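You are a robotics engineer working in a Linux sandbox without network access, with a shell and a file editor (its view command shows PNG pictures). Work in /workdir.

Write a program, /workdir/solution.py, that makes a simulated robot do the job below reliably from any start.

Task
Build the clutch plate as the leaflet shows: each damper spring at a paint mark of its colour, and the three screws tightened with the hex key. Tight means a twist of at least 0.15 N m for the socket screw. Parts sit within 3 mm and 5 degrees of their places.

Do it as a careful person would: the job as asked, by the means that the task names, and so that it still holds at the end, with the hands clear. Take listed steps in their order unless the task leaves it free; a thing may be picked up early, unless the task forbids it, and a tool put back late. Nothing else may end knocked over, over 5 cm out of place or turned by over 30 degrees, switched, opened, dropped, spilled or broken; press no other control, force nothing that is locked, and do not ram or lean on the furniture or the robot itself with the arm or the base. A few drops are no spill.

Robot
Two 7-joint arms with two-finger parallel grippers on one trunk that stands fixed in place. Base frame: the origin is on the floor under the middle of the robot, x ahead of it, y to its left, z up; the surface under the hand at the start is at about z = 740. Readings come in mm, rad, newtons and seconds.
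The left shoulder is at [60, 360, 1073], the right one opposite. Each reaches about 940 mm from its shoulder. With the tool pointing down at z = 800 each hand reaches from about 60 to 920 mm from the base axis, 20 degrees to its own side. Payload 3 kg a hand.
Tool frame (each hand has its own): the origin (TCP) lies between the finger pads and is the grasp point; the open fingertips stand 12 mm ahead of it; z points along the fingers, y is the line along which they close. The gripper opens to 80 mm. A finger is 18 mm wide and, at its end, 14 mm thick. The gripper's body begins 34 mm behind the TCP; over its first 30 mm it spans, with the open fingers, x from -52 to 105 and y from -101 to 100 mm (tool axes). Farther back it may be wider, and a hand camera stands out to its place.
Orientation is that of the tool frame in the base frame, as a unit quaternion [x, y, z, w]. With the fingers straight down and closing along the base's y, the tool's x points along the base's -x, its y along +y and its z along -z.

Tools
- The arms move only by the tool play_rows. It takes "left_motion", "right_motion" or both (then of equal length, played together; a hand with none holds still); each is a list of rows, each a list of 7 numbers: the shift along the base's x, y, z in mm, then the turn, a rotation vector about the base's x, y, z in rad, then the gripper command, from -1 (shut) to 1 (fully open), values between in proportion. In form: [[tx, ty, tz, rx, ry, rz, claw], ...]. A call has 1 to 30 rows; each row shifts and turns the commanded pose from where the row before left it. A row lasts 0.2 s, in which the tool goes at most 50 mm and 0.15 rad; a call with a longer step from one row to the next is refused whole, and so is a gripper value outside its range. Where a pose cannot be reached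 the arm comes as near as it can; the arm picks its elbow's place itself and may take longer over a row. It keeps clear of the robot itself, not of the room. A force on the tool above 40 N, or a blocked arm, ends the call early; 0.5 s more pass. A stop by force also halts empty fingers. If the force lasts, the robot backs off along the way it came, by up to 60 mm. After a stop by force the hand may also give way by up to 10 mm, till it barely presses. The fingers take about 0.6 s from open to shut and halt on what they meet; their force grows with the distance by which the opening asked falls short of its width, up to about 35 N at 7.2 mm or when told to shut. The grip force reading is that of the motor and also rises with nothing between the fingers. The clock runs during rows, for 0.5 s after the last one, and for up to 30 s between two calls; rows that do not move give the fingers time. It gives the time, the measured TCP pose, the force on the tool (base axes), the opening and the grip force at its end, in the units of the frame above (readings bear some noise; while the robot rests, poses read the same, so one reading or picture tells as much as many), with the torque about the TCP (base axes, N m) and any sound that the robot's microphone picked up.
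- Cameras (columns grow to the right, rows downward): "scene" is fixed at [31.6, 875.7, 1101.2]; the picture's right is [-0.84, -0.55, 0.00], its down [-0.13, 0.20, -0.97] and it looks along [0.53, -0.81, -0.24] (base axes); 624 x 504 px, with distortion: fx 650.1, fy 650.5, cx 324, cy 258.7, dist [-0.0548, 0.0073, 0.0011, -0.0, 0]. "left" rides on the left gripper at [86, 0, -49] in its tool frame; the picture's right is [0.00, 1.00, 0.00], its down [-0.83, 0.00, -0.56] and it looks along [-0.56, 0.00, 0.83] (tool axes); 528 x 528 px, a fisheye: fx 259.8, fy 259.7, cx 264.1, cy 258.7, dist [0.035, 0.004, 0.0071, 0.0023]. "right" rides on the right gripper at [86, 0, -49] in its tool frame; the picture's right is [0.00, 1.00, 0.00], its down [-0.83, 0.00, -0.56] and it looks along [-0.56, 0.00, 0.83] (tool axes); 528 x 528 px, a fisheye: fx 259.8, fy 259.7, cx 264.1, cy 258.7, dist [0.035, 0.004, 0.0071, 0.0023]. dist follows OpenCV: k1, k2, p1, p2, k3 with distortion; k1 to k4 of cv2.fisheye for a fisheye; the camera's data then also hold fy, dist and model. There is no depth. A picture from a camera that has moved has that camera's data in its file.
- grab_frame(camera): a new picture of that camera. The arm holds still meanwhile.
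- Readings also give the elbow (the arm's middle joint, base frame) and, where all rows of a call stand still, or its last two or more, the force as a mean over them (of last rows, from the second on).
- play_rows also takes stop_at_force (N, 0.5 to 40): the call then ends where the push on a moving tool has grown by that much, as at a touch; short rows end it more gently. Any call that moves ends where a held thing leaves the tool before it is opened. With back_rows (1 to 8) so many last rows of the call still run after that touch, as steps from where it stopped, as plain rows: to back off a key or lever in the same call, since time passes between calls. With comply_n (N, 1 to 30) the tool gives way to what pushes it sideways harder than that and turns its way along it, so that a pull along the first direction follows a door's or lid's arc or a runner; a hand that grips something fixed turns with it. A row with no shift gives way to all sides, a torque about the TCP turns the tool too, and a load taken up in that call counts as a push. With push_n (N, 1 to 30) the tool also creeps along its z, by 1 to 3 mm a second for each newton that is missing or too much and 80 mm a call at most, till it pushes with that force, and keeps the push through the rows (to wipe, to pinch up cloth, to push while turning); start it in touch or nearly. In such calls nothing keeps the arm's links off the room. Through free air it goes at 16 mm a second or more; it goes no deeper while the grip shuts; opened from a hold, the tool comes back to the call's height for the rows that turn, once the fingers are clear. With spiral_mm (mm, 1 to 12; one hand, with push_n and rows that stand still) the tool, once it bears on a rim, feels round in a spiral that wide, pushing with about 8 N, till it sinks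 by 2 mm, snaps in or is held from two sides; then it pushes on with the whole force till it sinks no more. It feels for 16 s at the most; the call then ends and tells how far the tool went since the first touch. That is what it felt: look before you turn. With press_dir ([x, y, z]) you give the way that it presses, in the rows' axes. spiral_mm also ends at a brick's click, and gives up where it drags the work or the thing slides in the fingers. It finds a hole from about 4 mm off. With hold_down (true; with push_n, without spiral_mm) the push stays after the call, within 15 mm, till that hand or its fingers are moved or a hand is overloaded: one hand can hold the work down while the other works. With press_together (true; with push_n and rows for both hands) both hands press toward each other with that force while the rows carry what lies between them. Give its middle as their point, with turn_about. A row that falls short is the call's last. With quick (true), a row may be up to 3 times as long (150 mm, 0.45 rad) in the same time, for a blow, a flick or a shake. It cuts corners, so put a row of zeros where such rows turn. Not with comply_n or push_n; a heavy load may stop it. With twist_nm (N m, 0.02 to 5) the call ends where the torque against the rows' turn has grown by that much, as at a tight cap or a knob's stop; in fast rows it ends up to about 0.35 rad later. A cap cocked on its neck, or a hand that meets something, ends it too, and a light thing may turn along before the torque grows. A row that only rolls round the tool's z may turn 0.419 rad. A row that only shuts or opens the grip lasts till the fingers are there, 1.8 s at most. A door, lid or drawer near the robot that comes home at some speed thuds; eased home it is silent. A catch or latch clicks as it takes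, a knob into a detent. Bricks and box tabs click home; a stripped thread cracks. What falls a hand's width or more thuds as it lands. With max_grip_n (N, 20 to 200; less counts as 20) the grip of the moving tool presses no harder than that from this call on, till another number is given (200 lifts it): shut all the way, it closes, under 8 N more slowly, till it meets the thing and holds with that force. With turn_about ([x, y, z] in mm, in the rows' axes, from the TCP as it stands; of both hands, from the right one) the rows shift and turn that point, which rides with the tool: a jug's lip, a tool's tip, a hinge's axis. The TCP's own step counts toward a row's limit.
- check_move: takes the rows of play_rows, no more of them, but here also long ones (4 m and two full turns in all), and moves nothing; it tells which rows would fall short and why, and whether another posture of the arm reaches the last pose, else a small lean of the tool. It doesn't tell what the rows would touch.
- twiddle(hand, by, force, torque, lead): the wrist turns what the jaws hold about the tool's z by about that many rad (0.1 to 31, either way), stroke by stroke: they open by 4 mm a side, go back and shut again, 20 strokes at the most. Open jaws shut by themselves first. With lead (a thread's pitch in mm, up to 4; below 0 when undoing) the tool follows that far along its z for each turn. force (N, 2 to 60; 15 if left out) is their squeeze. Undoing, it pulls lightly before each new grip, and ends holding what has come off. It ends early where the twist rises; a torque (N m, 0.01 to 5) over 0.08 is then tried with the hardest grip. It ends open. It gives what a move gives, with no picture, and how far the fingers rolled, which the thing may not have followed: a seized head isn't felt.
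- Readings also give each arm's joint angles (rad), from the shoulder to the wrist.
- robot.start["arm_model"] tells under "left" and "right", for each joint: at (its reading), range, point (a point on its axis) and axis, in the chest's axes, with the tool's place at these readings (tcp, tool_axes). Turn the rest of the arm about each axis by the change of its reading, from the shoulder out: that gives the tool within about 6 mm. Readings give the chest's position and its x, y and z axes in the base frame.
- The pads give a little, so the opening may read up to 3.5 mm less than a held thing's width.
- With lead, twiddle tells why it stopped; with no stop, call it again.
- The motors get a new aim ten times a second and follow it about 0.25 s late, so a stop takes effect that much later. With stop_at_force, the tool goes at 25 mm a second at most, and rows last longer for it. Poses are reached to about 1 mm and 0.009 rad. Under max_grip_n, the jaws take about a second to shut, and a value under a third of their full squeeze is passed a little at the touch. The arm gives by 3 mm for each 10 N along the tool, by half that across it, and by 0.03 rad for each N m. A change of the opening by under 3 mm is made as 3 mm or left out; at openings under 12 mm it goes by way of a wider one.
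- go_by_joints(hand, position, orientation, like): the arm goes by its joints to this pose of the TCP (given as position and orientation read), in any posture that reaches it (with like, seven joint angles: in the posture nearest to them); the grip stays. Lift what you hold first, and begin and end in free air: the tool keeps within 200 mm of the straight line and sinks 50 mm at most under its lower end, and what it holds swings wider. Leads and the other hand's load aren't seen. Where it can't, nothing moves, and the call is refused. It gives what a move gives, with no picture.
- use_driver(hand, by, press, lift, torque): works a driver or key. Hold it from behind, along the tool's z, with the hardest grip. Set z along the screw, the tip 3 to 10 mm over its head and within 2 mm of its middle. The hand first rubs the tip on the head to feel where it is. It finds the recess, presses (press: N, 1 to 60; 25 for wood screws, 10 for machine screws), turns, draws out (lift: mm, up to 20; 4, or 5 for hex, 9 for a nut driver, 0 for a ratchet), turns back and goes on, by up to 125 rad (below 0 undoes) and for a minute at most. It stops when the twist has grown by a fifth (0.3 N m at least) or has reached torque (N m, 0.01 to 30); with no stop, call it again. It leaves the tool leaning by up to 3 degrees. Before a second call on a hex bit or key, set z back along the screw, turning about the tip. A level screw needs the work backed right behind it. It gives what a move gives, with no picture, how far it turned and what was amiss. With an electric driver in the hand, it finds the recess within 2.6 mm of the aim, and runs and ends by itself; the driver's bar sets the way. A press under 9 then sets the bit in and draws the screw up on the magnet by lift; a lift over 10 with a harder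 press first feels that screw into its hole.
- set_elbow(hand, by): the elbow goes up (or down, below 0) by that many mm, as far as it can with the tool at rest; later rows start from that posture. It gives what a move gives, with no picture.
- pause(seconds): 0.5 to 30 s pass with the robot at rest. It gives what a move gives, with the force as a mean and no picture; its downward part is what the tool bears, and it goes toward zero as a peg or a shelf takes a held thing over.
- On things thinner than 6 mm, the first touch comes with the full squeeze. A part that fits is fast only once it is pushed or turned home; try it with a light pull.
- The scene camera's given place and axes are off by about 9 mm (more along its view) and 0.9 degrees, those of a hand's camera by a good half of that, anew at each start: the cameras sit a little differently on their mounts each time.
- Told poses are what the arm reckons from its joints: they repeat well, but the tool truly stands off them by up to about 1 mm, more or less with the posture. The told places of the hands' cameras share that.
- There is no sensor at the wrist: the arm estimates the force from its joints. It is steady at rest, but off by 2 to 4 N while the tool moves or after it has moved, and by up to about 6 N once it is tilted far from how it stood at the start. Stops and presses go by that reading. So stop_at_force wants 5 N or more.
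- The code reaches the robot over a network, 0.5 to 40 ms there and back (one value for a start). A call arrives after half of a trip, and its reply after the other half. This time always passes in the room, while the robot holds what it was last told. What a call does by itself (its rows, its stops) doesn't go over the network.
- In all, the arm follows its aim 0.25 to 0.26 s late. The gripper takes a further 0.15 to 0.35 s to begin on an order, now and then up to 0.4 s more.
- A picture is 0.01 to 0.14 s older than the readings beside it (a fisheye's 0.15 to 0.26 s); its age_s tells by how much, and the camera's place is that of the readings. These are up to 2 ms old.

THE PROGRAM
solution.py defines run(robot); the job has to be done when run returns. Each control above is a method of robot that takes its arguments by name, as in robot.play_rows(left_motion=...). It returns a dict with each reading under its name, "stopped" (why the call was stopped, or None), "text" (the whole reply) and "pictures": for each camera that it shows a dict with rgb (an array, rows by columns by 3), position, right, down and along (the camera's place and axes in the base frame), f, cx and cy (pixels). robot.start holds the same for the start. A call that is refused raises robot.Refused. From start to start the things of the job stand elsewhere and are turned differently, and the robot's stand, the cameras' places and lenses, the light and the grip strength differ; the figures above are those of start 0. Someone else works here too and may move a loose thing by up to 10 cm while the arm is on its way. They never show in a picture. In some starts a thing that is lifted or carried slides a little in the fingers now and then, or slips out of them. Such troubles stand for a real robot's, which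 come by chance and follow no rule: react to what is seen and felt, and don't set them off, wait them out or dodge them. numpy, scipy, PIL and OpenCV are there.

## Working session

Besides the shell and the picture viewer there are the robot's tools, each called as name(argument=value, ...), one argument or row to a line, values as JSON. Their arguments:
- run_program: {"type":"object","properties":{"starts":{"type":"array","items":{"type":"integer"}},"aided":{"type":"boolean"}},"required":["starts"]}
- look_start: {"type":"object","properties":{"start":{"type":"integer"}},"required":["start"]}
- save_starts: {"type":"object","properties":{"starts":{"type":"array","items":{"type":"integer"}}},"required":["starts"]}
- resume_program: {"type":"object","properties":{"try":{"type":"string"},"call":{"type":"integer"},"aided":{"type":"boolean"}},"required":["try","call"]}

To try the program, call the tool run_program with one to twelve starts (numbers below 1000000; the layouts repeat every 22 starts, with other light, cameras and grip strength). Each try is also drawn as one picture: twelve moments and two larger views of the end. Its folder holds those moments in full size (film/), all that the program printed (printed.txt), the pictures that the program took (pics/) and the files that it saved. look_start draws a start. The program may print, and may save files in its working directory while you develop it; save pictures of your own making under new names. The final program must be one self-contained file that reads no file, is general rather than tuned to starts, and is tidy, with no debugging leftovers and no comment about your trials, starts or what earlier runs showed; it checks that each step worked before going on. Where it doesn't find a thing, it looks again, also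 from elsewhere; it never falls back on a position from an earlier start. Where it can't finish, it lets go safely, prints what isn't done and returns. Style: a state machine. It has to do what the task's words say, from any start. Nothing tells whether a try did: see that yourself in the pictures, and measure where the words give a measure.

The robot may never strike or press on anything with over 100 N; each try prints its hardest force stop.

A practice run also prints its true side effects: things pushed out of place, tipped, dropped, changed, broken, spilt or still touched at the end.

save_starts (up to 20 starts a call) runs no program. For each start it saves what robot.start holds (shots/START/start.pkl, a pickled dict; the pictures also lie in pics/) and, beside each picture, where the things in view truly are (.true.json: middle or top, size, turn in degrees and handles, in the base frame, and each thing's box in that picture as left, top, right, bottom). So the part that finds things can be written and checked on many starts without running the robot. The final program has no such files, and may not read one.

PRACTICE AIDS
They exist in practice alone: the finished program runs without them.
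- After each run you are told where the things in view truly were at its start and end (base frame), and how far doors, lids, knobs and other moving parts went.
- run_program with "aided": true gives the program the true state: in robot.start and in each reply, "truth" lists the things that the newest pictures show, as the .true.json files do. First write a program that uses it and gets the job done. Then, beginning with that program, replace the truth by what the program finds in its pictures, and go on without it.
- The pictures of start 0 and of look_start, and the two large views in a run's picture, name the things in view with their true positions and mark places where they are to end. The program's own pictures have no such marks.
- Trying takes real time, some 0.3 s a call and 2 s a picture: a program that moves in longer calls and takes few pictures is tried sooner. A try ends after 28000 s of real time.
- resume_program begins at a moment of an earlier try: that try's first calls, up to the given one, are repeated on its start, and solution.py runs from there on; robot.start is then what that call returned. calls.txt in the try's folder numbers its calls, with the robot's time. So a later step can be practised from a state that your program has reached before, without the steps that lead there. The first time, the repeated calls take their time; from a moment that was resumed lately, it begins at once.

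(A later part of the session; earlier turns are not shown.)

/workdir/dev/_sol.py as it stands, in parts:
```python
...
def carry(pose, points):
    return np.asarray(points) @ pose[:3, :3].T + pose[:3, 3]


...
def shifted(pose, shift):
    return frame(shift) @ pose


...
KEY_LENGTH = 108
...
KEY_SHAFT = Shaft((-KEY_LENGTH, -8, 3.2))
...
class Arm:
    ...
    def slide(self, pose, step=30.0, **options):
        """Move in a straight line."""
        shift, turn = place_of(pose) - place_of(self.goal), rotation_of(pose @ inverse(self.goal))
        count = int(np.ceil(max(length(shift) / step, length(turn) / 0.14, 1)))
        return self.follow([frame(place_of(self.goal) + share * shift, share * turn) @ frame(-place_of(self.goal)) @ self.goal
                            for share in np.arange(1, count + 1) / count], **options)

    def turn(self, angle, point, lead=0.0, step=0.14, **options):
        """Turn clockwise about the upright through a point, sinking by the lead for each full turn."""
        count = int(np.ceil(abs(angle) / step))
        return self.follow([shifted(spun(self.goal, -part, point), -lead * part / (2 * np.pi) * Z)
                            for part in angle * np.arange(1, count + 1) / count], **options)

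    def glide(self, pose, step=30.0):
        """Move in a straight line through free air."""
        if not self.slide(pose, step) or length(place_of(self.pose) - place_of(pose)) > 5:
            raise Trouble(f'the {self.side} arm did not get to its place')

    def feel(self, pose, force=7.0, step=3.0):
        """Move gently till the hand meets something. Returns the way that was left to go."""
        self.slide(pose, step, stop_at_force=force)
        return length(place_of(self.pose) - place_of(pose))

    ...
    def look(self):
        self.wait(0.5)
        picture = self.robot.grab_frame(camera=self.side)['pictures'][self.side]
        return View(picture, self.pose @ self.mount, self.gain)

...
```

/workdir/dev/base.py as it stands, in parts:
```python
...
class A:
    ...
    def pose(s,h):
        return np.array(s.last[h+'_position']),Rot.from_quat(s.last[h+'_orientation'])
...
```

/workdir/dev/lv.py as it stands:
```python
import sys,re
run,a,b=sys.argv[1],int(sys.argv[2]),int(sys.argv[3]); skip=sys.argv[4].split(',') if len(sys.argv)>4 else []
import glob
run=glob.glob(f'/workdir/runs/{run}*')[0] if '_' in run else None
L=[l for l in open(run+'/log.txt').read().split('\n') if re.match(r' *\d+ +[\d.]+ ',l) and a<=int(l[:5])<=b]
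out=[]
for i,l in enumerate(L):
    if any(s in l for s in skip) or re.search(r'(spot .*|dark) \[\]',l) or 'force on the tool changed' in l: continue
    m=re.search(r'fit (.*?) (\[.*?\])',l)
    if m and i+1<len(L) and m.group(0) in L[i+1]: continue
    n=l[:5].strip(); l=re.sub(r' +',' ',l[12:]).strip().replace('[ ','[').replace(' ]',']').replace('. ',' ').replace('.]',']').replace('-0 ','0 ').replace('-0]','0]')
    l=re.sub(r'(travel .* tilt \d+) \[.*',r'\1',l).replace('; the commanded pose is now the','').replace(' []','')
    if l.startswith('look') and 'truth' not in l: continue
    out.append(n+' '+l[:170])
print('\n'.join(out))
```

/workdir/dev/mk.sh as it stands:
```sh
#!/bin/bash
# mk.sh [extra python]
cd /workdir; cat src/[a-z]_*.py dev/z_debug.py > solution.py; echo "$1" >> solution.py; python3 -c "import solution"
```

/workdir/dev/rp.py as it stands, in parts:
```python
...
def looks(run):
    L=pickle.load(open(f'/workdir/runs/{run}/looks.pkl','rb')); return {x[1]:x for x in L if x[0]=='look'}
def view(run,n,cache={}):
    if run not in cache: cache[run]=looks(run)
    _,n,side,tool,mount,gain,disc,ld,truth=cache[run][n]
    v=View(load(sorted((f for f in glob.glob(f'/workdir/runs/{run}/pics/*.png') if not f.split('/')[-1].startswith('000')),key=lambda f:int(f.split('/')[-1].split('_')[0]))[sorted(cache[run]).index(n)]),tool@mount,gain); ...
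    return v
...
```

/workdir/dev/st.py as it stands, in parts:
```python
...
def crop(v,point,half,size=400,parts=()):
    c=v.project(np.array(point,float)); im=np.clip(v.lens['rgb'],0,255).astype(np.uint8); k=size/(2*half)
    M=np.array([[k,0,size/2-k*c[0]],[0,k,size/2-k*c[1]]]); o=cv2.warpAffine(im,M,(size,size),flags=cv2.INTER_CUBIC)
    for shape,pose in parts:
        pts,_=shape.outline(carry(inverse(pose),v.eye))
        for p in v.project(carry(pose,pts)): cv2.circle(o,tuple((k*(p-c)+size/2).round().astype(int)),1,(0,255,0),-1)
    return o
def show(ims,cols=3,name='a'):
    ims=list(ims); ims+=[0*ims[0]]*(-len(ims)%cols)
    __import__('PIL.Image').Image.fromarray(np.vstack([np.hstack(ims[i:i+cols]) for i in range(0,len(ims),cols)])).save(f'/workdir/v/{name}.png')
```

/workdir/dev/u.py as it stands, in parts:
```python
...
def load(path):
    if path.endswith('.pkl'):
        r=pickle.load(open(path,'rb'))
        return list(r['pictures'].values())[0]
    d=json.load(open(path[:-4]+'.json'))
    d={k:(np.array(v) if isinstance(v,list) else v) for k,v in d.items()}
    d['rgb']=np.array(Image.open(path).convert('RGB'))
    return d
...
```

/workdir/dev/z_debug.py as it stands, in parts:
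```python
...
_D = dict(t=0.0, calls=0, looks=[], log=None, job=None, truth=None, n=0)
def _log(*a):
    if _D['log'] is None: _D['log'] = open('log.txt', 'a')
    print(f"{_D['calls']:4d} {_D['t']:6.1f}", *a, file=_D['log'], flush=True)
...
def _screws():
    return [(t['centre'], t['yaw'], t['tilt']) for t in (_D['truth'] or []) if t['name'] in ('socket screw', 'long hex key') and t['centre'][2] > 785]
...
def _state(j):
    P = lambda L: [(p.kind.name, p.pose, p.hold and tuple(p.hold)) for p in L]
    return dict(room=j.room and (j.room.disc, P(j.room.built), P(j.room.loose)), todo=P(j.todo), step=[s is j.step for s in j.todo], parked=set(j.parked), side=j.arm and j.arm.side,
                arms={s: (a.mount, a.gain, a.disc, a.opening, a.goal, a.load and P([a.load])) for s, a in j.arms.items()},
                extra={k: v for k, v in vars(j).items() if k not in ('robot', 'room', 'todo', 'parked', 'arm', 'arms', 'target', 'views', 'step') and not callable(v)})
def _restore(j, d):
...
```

```bash
cd /workdir && cat dev/rp.py && cat > dev/t40.py <<'E'
from st import *
ims=[]
for run,ns in (('017_start72',(153,159,164)),('017_start80',(146,151,156)),('017_start79',None)):
    L=pickle.load(open(f'/workdir/runs/{run}/looks.pkl','rb'))
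    F=[f for f in L if f[0]=='fit' and f[1]=='KEY_SHAFT']
    F=[f for f in F if f[2][0] in ns] if ns else F[:3]
    for f in F:
        v=view(run,f[2][0]); ims.append(crop(v,carry(f[4],(-KEY_LENGTH,0,0)),45,400,[(KEY_SHAFT,f[4])])); print(run,f[2],f[5])
show(ims)
E
cd dev && python3 t40.py
```

```text
from lib import *
from u import load
def looks(run):
    L=pickle.load(open(f'/workdir/runs/{run}/looks.pkl','rb')); return {x[1]:x for x in L if x[0]=='look'}
def view(run,n,cache={}):
    if run not in cache: cache[run]=looks(run)
    _,n,side,tool,mount,gain,disc,ld,truth=cache[run][n]
    v=View(load(sorted((f for f in glob.glob(f'/workdir/runs/{run}/pics/*.png') if not f.split('/')[-1].startswith('000')),key=lambda f:int(f.split('/')[-1].split('_')[0]))[sorted(cache[run]).index(n)]),tool@mount,gain); v.tool,v.disc,v.load,v.truth,v.side=tool,disc,ld,truth,side
    return v
def small(im,w): return cv2.resize(im,(w,w*im.shape[0]//im.shape[1]),interpolation=cv2.INTER_AREA)
def film(run,i=-1): return np.array(__import__('PIL.Image').Image.open(sorted(glob.glob(f'/workdir/runs/{run}/film/*'))[i]).convert('RGB'))
017_start72 [153] 0.8545454545454545
017_start72 [159] 0.6363636363636364
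017_start72 [164] 0.5454545454545454
017_start80 [146] 0.8571428571428571
017_start80 [151] 0.5892857142857143
017_start80 [156] 0.8571428571428571
017_start79 [197] 0.8181818181818182
017_start79 [202] 0.7636363636363637
017_start79 [207] 0.9454545454545454
```

View /workdir/v/a.png

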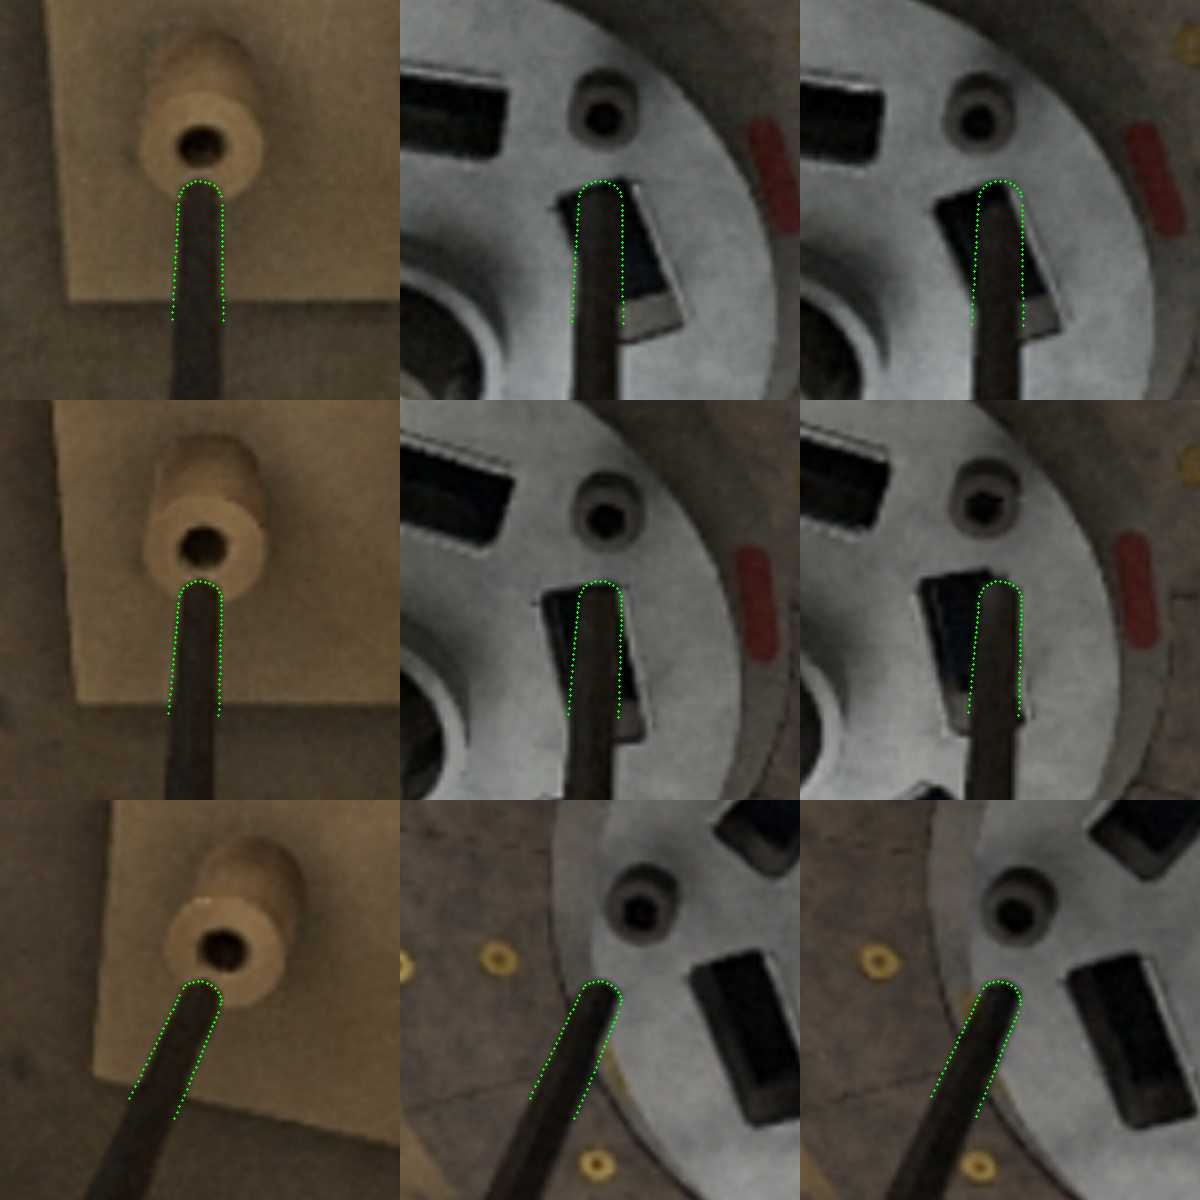

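```bash
cd /workdir && python3 dev/lv.py 017_start68 183 336 "grip,spot,dark,travel,fit,look,feel" | grep -v "wait M.*" | cut -c1-150 | sed 's/play_rows stopped in//; s/(right hand): the torque grew by the amount asked; the commanded pose is//' | grep -v STATE | tail -75; python3 dev/lv.py 017_start68 325 334 "grip" | grep wait; grep -h "SCREW_HEAD" runs/017_start68/log.txt | sed -n '8,12p' | cut -c1-120
```

```text
183 key tip in tool [-2.4 18.2 107.8] [([782.0, 31.0, 794.0], -32.0, 0), ([781.0, 28.0, 893.0], -10.0, 1)]
185 peck -5.4
186 turn 1.05 off [0.5 0 0.5] z 908.1 F [1.1, -0.3, 2.1] M [-0.01, -0.01, -0.02] w 14.8 q7 -1.35 True
187 turn -0.04 off [0.4 -0.1 0.4] z 908.0 F [1.1, 0.2, 1.7] M [0.09, 0.01, 0.02] w 14.8 q7 -1.39 True
189 turn -1.01 off [0.7 -0.3 0.5] z 916.1 F [0.9, -0.7, -0.1] M [0.03, 0.15, -0.13] w 14.8 q7 -2.44 True
191 peck -3.7
192 turn 1.05 off [0.6 -0.6 2.2] z 907.8 F [0.5, -0.6, 3.4] M [-0.05, -0.06, -0.04] w 14.8 q7 -1.35 True
193 turn -0.04 off [0.8 -0.3 2.1] z 907.7 F [1.2, 0.1, 3.2] M [0.08, -0.2, -0.18] w 14.8 q7 -1.39 True
195 turn -1.01 off [0.2 -0.7 0.8] z 914.4 F [0.5, -1.1, 1.4] M [0.13, 0.03, 0.18] w 14.8 q7 -2.43 True
197 peck 1.8
201 key tip in tool [-3.7 17.3 108] [([782.0, 31.0, 794.0], -151.0, 0), ([782.0, 31.0, 895.0], -9.0, 1)]
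203 peck -0.2
206 key tip in tool [-3.7 17.3 107.8] [([782.0, 31.0, 794.0], -151.0, 0), ([781.0, 28.0, 894.0], -9.0, 1)]
208 peck -1.8
211 peck -0.5
214 peck -0.7
217 peck -1.7
220 peck -3.7
221 turn 1.05 off [-0.2 -0.3 -0.1] z 909.0 F [1.4, -0.3, 1.2] M [-0.01, -0.03, -0.01] w 14.8 q7 -1.35 True
222 turn -0.04 off [-0.3 -0.2 0.4] z 909.5 F [0.8, 0.0, 0.8] M [0.0, -0.19, -0.09] w 14.8 q7 -1.38 True
224 turn -1.01 off [-0.6 -1 0.5] z 917.6 F [1.2, -0.1, -0.4] M [0.01, 0.02, 0.05] w 14.8 q7 -2.42 True
226 peck -0.9
231 key tip in tool [-4.7 16.6 107.9] [([782.0, 31.0, 794.0], 148.0, 0), ([783.0, 30.0, 895.0], -10.0, 1)]
233 peck 0.1
236 key tip in tool [-4.7 16.7 107.9] [([782.0, 31.0, 794.0], 148.0, 0), ([782.0, 28.0, 893.0], -10.0, 1)]
238 peck -5.2
239 turn 1.05 off [-0.1 -0.3 0.6] z 907.5 F [1.8, -0.1, 0.4] M [-0.04, 0.01, 0.07] w 14.8 q7 -1.34 True
240 turn -0.04 off [-0.1 -0.2 0.5] z 907.4 F [1.3, -0.1, -0.1] M [0.05, -0.01, 0.12] w 14.8 q7 -1.38 True
242 turn -1.01 off [-0.7 -0.3 0.4] z 915.3 F [0.5, 0.2, -0.6] M [0.09, -0.05, -0.03] w 14.8 q7 -2.41 True
244 peck -2.3
248 key tip in tool [-5.3 15.8 108] [([782.0, 31.0, 794.0], 87.0, 0), ([783.0, 30.0, 894.0], -10.0, 1)]
250 peck -0.0
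253 key tip in tool [-5.2 16.2 107.9] [([782.0, 31.0, 794.0], 87.0, 0), ([782.0, 28.0, 893.0], -10.0, 1)]
255 peck -0.8
258 peck -0.6
261 peck -0.3
264 peck -5.0
265 turn 1.05 off [-0.7 0.1 0.6] z 907.2 F [2.4, 1.1, 3.3] M [-0.06, -0.06, -0.2] w 14.8 q7 -1.33 True
266 turn -0.04 off [-0.4 0.3 0.6] z 907.2 F [2.4, -0.1, 3.1] M [0.05, -0.24, -0.07] w 14.8 q7 -1.37 True
268 turn -1.01 off [-0.6 0.3 -0.5] z 914.1 F [2.2, -0.5, 0.0] M [0.18, 0.04, 0.1] w 14.8 q7 -2.41 True
270 peck 1.4
275 key tip in tool [-5 15.6 108] [([782.0, 31.0, 793.0], 28.0, 0), ([783.0, 30.0, 894.0], -10.0, 1)]
277 peck -0.2
280 key tip in tool [-4.6 15.9 107.8] [([782.0, 31.0, 793.0], 28.0, 0), ([781.0, 27.0, 893.0], -10.0, 1)]
282 peck -5.2
283 turn 1.05 off [-0.3 -0.1 0.7] z 906.9 F [4.1, 0.6, 0.7] M [0.02, 0.07, -0.01] w 14.8 q7 -1.34 True
284 turn -0.04 off [-0.3 0 0.7] z 906.9 F [2.6, 0.7, 0.1] M [0.09, 0.07, -0.04] w 14.8 q7 -1.38 True
286 turn -1.01 off [-0.2 -0.3 0.4] z 914.6 F [1.5, -0.5, 0.6] M [0.0, 0.05, -0.11] w 14.8 q7 -2.4 True
288 peck -3.1
289 turn 1.05 off [0 -0.3 2.5] z 906.7 F [1.9, -0.9, 3.1] M [-0.1, -0.14, 0.02] w 14.8 q7 -1.33 True
290 turn -0.04 off [-0.3 -0.1 2.4] z 906.6 F [1.6, 0.1, 2.7] M [0.03, -0.25, 0.11] w 14.8 q7 -1.37 True
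292 turn -1.01 off [0.2 0.4 0.3] z 912.5 F [0.4, 0.2, -0.2] M [0.03, -0.03, 0.14] w 14.8 q7 -2.41 True
294 peck 1.3
298 key tip in tool [-5.9 15.3 107.8] [([782.0, 31.0, 793.0], -93.0, 0), ([782.0, 30.0, 894.0], -10.0, 1)]
300 peck -0.2
303 key tip in tool [-5.7 15.8 107.6] [([782.0, 31.0, 793.0], -93.0, 0), ([781.0, 26.0, 893.0], -10.0, 1)]
305 peck -5.2
306 turn 1.05 off [0.4 -0.1 0.7] z 906.3 F [1.2, -1.6, 0.4] M [0.04, 0.06, 0.07] w 14.8 q7 -1.34 True
307 turn -0.04 off [0.3 0.1 0.7] z 906.3 F [0.9, -1.0, 0.0] M [0.2, -0.11, 0.1] w 14.8 q7 -1.38 True
309 turn -1.01 off [0.4 -0.3 0.2] z 913.8 F [1.5, -0.6, 0.1] M [0.12, 0.16, 0.24] w 14.8 q7 -2.41 True
311 peck -0.0
315 key tip in tool [-6.4 16 107.5] [([782.0, 31.0, 793.0], -152.0, 0), ([782.0, 30.0, 893.0], -9.0, 1)]
317 peck 0.1
320 key tip in tool [-6.2 16.2 107.6] [([782.0, 31.0, 793.0], -152.0, 0), ([781.0, 27.0, 892.0], -9.0, 1)]
322 peck -0.6
325 peck -4.8
326 !  row 12 
326 turn 1.05 off [0 0 0] z 906.2 F [0.7, -0.3, 0.7] M [0.02, -0.05, 0.02] w 14.8 q7 -1.64 False
328 turn -0.15 off [0.1 0.1 0] z 906.2 F [0.5, -0.2, -0.4] M [0.0, -0.24, -0.01] w 14.8 q7 -1.79 True
329 is_tight False
330 turn -0.04 off [0 0.2 0] z 906.2 F [0.6, 0.0, 0.3] M [-0.05, -0.1, 0.12] w 14.8 q7 -1.83 True
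332 turn -1.01 off [-0.7 0.1 0.7] z 914.9 F [0.3, -0.9, 0.8] M [0.12, -0.09, -0.06] w 14.8 q7 -2.89 True
334 peck -0.3
327 wait M [0.04, -0.04, 0.04] w 14.8
329 wait M [-0.02, -0.26, -0.02] w 14.8
 159  245.3    fit SCREW_HEAD [159] q=0.80 [782.1  30.2 794.4] d [0.1 0.1 0. ] deg [-0.  0. -0.]
 178  276.6    fit SCREW_HEAD [178] q=0.86 [780.8  31.6 794.4] d [-0.9  0.9  0. ] deg [-0.  0. -0.]
 201  307.4    fit SCREW_HEAD [201] q=0.92 [780.9  31.6 794. ] d [-0.7  1.   0. ] deg [-0.  0. -0.]
 231  342.2    fit SCREW_HEAD [231] q=0.86 [780.7  31.3 793.8] d [-1.   0.6  0. ] deg [-0.  0. -0.]
 248  363.4    fit SCREW_HEAD [248] q=0.90 [781.3  31.5 793.6] d [-0.3  0.8  0. ] deg [-0.  0. -0.]
```

```bash
cd /workdir && cat > dev/hook_e1.txt <<'E'
RESUME = ('017_start74', 166)
def HOOK(job, state):
    arm = job.arm; axis = job.axis; top = job.arm.disc @ job.untightened[0]
    def tell(tag):
        r = _D['reply']; _log('E', tag, 'z %.1f' % arm.pose[2, 3], 'F', r['right_ft_force'], 'Mz', r['right_moment'][2], 'w', arm.width, (arm.stopped or '')[:40])
    def truth(): arm.look(); _log('E    truth', _screws())
    start = arm.goal; arm.feel(shifted(start, -4 * Z), 5, 1.5); tell('bottom'); truth()
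    for push, off, step in ((3, 0, 0.07), (3, 0, 0.14), (6, 0, 0.14), (0, 0, 0.14), (4, 1.3, 0.14)):
        arm.glide(shifted(arm.goal, (start[2, 3] + 9 - arm.goal[2, 3]) * Z), 5)
        arm.slide(shifted(start, 9 * Z + off * X))
        T = _screws(); d = (T[1][1] - T[0][1]) % 60
        arm.look(); T = _screws(); d = (T[1][1] - T[0][1]) % 60
        arm.turn(np.radians((d - 10) % 60 + 0.1), axis + off * X)
        arm.feel(shifted(arm.goal, -10 * Z), 5, 1.5); tell(f'peck push={push} off={off} step={step}'); truth()
        if not push: arm.slide(shifted(arm.goal, -1.2 * Z))
        for i in range(4):
            k = dict(push_n=push, press_dir=[0, 0, -1]) if push else {}
            arm.turn(0.56, axis + off * X, 0, step, **k); tell('twist')
            if push: arm.goal = shifted(arm.goal, (arm.pose[2, 3] - arm.goal[2, 3]) * Z)
            if arm.pose[2, 3] < start[2, 3] + 2.5: break
        truth()
    return None
E
dev/mk.sh "$(cat dev/hook_e1.txt)"
```

```text
(no output)
```

resume_program(
  try="017_start74",
  call=166,
  aided=true,
)

```text
start 74: the program ran to its end; ended at 230 s after 0 calls; force stops 0; side effects: clutch key is still touched; picture: runs/018_start74/film.png
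truly, at the start (base frame, mm): splined hub middle [557.0, 282.0, 768.0], turned -90.0 degrees; damper cover middle [582.0, -335.0, 759.0], turned 75.0 degrees; friction washer middle [423.0, -170.0, 761.0], turned -90.0 degrees; friction washer middle [423.0, -320.0, 761.0], turned -90.0 degrees; blue preload ring middle [423.0, -245.0, 761.0], turned -90.0 degrees; red damper spring middle [502.0, 412.0, 762.0], turned -171.0 degrees; yellow damper spring middle [372.0, 400.0, 762.0], turned -121.0 degrees; red damper spring middle [401.0, 337.0, 762.0], turned 29.0 degrees; yellow damper spring middle [333.0, 335.0, 762.0], turned -105.0 degrees; red damper spring middle [431.0, 248.0, 762.0], turned 96.0 degrees; yellow damper spring middle [328.0, 266.0, 762.0], turned -98.0 degrees; socket screw middle [320.0, -79.0, 750.0], turned -117.0 degrees; socket screw middle [355.0, -208.0, 763.0], turned -90.0 degrees; socket screw middle [355.0, -256.0, 763.0], turned -90.0 degrees; lined clutch disc middle [497.0, 20.0, 788.0], turned -90.0 degrees; clutch job board middle [485.0, 20.0, 761.0], turned -90.0 degrees
truly, at the end (base frame, mm): splined hub middle [557.0, 282.0, 768.0], turned -90.0 degrees; damper cover middle [498.0, 20.0, 799.0], turned -90.0 degrees; friction washer middle [423.0, -170.0, 761.0], turned -90.0 degrees; friction washer middle [423.0, -320.0, 761.0], turned -90.0 degrees; blue preload ring middle [423.0, -245.0, 761.0], turned -90.0 degrees; red damper spring middle [502.0, 412.0, 762.0], turned -171.0 degrees; yellow damper spring middle [372.0, 400.0, 762.0], turned -121.0 degrees; red damper spring middle [401.0, 337.0, 762.0], turned 29.0 degrees; yellow damper spring middle [333.0, 335.0, 762.0], turned -105.0 degrees;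 red damper spring middle [431.0, 248.0, 762.0], turned 96.0 degrees; yellow damper spring middle [328.0, 266.0, 762.0], turned -98.0 degrees; socket screw middle [319.0, -79.0, 750.0], turned -117.0 degrees; socket screw middle [427.0, 20.0, 794.0], turned -151.0 degrees; socket screw middle [355.0, -256.0, 763.0], turned -90.0 degrees; long hex key middle [426.0, 20.0, 857.0], turned -180.0 degrees; lined clutch disc middle [497.0, 20.0, 788.0], turned -90.0 degrees
CRASH :
  File "solution.py", line 1620, in run
    state = HOOK(job, state)
  File "solution.py", line 1635, in HOOK
    arm = job.arm; axis = job.axis; top = job.arm.disc @ job.untightened[0]
                                                         ~~~~~~~~~~~~~~~^^^
IndexError: list index out of range

t=0 real=0 []
```

```bash
cd /workdir; grep " E " $(ls -d runs/* | tail -1)/log.txt | cut -c13-
```

```text
(no output)
```

```bash
cd /workdir && sed -i 's/; top = job.arm.disc @ job.untightened\[0\]//' dev/hook_e1.txt && sed -i 's/extra={k: v for k, v in vars(j).items()/extra={k: __import__("copy").copy(v) for k, v in vars(j).items()/' dev/z_debug.py && dev/mk.sh "$(cat dev/hook_e1.txt)"
```

```text
(no output)
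```

resume_program(
  try="017_start74",
  call=166,
  aided=true,
)

```text
start 74: the program ran to its end; ended at 307 s after 69 calls; force stops 0; side effects: clutch key is still touched; picture: runs/019_start74/film.png
truly, at the start (base frame, mm): splined hub middle [557.0, 282.0, 768.0], turned -90.0 degrees; damper cover middle [582.0, -335.0, 759.0], turned 75.0 degrees; friction washer middle [423.0, -170.0, 761.0], turned -90.0 degrees; friction washer middle [423.0, -320.0, 761.0], turned -90.0 degrees; blue preload ring middle [423.0, -245.0, 761.0], turned -90.0 degrees; red damper spring middle [502.0, 412.0, 762.0], turned -171.0 degrees; yellow damper spring middle [372.0, 400.0, 762.0], turned -121.0 degrees; red damper spring middle [401.0, 337.0, 762.0], turned 29.0 degrees; yellow damper spring middle [333.0, 335.0, 762.0], turned -105.0 degrees; red damper spring middle [431.0, 248.0, 762.0], turned 96.0 degrees; yellow damper spring middle [328.0, 266.0, 762.0], turned -98.0 degrees; socket screw middle [320.0, -79.0, 750.0], turned -117.0 degrees; socket screw middle [355.0, -208.0, 763.0], turned -90.0 degrees; socket screw middle [355.0, -256.0, 763.0], turned -90.0 degrees; lined clutch disc middle [497.0, 20.0, 788.0], turned -90.0 degrees; clutch job board middle [485.0, 20.0, 761.0], turned -90.0 degrees
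truly, at the end (base frame, mm): splined hub middle [557.0, 282.0, 768.0], turned -90.0 degrees; damper cover middle [498.0, 20.0, 799.0], turned -90.0 degrees; friction washer middle [423.0, -170.0, 761.0], turned -90.0 degrees; friction washer middle [423.0, -320.0, 761.0], turned -90.0 degrees; blue preload ring middle [423.0, -245.0, 761.0], turned -90.0 degrees; red damper spring middle [502.0, 412.0, 762.0], turned -171.0 degrees; yellow damper spring middle [372.0, 400.0, 762.0], turned -121.0 degrees; red damper spring middle [401.0, 337.0, 762.0], turned 29.0 degrees; yellow damper spring middle [333.0, 335.0, 762.0], turned -105.0 degrees; red damper spring middle [431.0, 248.0, 762.0], turned 96.0 degrees; yellow damper spring middle [328.0, 266.0, 762.0], turned -98.0 degrees; socket screw middle [319.0, -79.0, 750.0], turned -116.0 degrees; socket screw middle [427.0, 20.0, 793.0], turned -10.0 degrees; socket screw middle [355.0, -256.0, 763.0], turned -90.0 degrees; long hex key middle [428.0, 20.0, 856.0], turned 73.0 degrees; lined clutch disc middle [497.0, 20.0, 788.0], turned -90.0 degrees
t=307 real=480 []
```

```bash
cd /workdir; grep " E " $(ls -d runs/* | tail -1)/log.txt | cut -c13-
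```

```text
E bottom z 907.4 F [-0.1, -0.2, -0.6] Mz 0.01 w 15.1 stopped in row 3 (right hand): the force
E    truth [([427.0, 20.0, 794.0], -151.0, 0), ([426.0, 20.0, 857.0], -180.0, 1)]
E peck push=3 off=0 step=0.07 z 911.5 F [0.7, -1.2, -0.9] Mz 0.08 w 15.1 stopped in row 6 (right hand): the force
E    truth [([427.0, 20.0, 794.0], -151.0, 0), ([427.0, 20.0, 861.0], 159.0, 0)]
E twist z 911.4 F [-0.3, -1.3, 2.8] Mz -0.01 w 15.1 
E twist z 908.2 F [-0.2, -0.1, -0.3] Mz 0.05 w 15.1 
E    truth [([427.0, 20.0, 794.0], -173.0, 0), ([426.0, 20.0, 858.0], 95.0, 0)]
E peck push=3 off=0 step=0.14 z 911.2 F [-0.2, -0.5, 0.0] Mz 0.06 w 15.1 stopped in row 6 (right hand): the force
E    truth [([427.0, 20.0, 794.0], -173.0, 0), ([426.0, 20.0, 861.0], 137.0, 1)]
E twist z 911.1 F [0.8, -1.0, 2.6] Mz -0.06 w 15.1 
E twist z 909.7 F [0.2, -0.5, -0.8] Mz -0.11 w 15.1 
E twist z 908.3 F [-1.0, -0.9, 2.6] Mz 0.09 w 15.1 
E    truth [([427.0, 20.0, 794.0], 138.0, 0), ([427.0, 21.0, 857.0], 41.0, 1)]
E peck push=6 off=0 step=0.14 z 911.4 F [0.8, -1.2, 0.7] Mz 0.15 w 15.1 stopped in row 5 (right hand): the force
E    truth [([427.0, 20.0, 794.0], 138.0, 0), ([427.0, 20.0, 861.0], 148.0, 0)]
E twist z 911.3 F [0.2, -0.5, 3.0] Mz -0.06 w 15.1 
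E twist z 910.9 F [0.3, -1.8, 6.1] Mz -0.06 w 15.1 
E twist z 910.7 F [0.2, -1.1, 6.0] Mz -0.06 w 15.1 
E twist z 910.6 F [0.2, 0.0, 1.2] Mz 0.01 w 15.1 
E    truth [([427.0, 20.0, 793.0], 23.0, 0), ([427.0, 20.0, 860.0], 20.0, 0)]
E peck push=0 off=0 step=0.14 z 911.7 F [0.1, -0.8, -0.3] Mz -0.05 w 15.1 stopped in row 4 (right hand): the force
E    truth [([427.0, 20.0, 793.0], 23.0, 0), ([427.0, 21.0, 861.0], 153.0, 1)]
E twist z 910.5 F [-0.3, -0.6, 0.1] Mz -0.05 w 15.1 
E twist z 910.1 F [-0.9, -0.2, -4.0] Mz -0.01 w 15.1 
E twist z 910.5 F [-1.4, -1.8, 0.5] Mz -0.04 w 15.1 
E twist z 910.2 F [-0.5, -0.6, -0.7] Mz -0.06 w 15.1 
E    truth [([427.0, 20.0, 793.0], 7.0, 0), ([427.0, 20.0, 860.0], 25.0, 0)]
E peck push=4 off=1.3 step=0.14 z 911.3 F [0.3, 0.4, 1.3] Mz 0.0 w 15.1 stopped in row 5 (right hand): the force
E    truth [([427.0, 20.0, 793.0], 7.0, 0), ([428.0, 19.0, 861.0], 137.0, 1)]
E twist z 911.4 F [1.4, 0.1, 4.4] Mz -0.02 w 15.1 
E twist z 906.8 F [-0.2, -0.9, 2.1] Mz 0.05 w 15.1 
E    truth [([427.0, 20.0, 793.0], -10.0, 0), ([428.0, 20.0, 856.0], 73.0, 1)]
```

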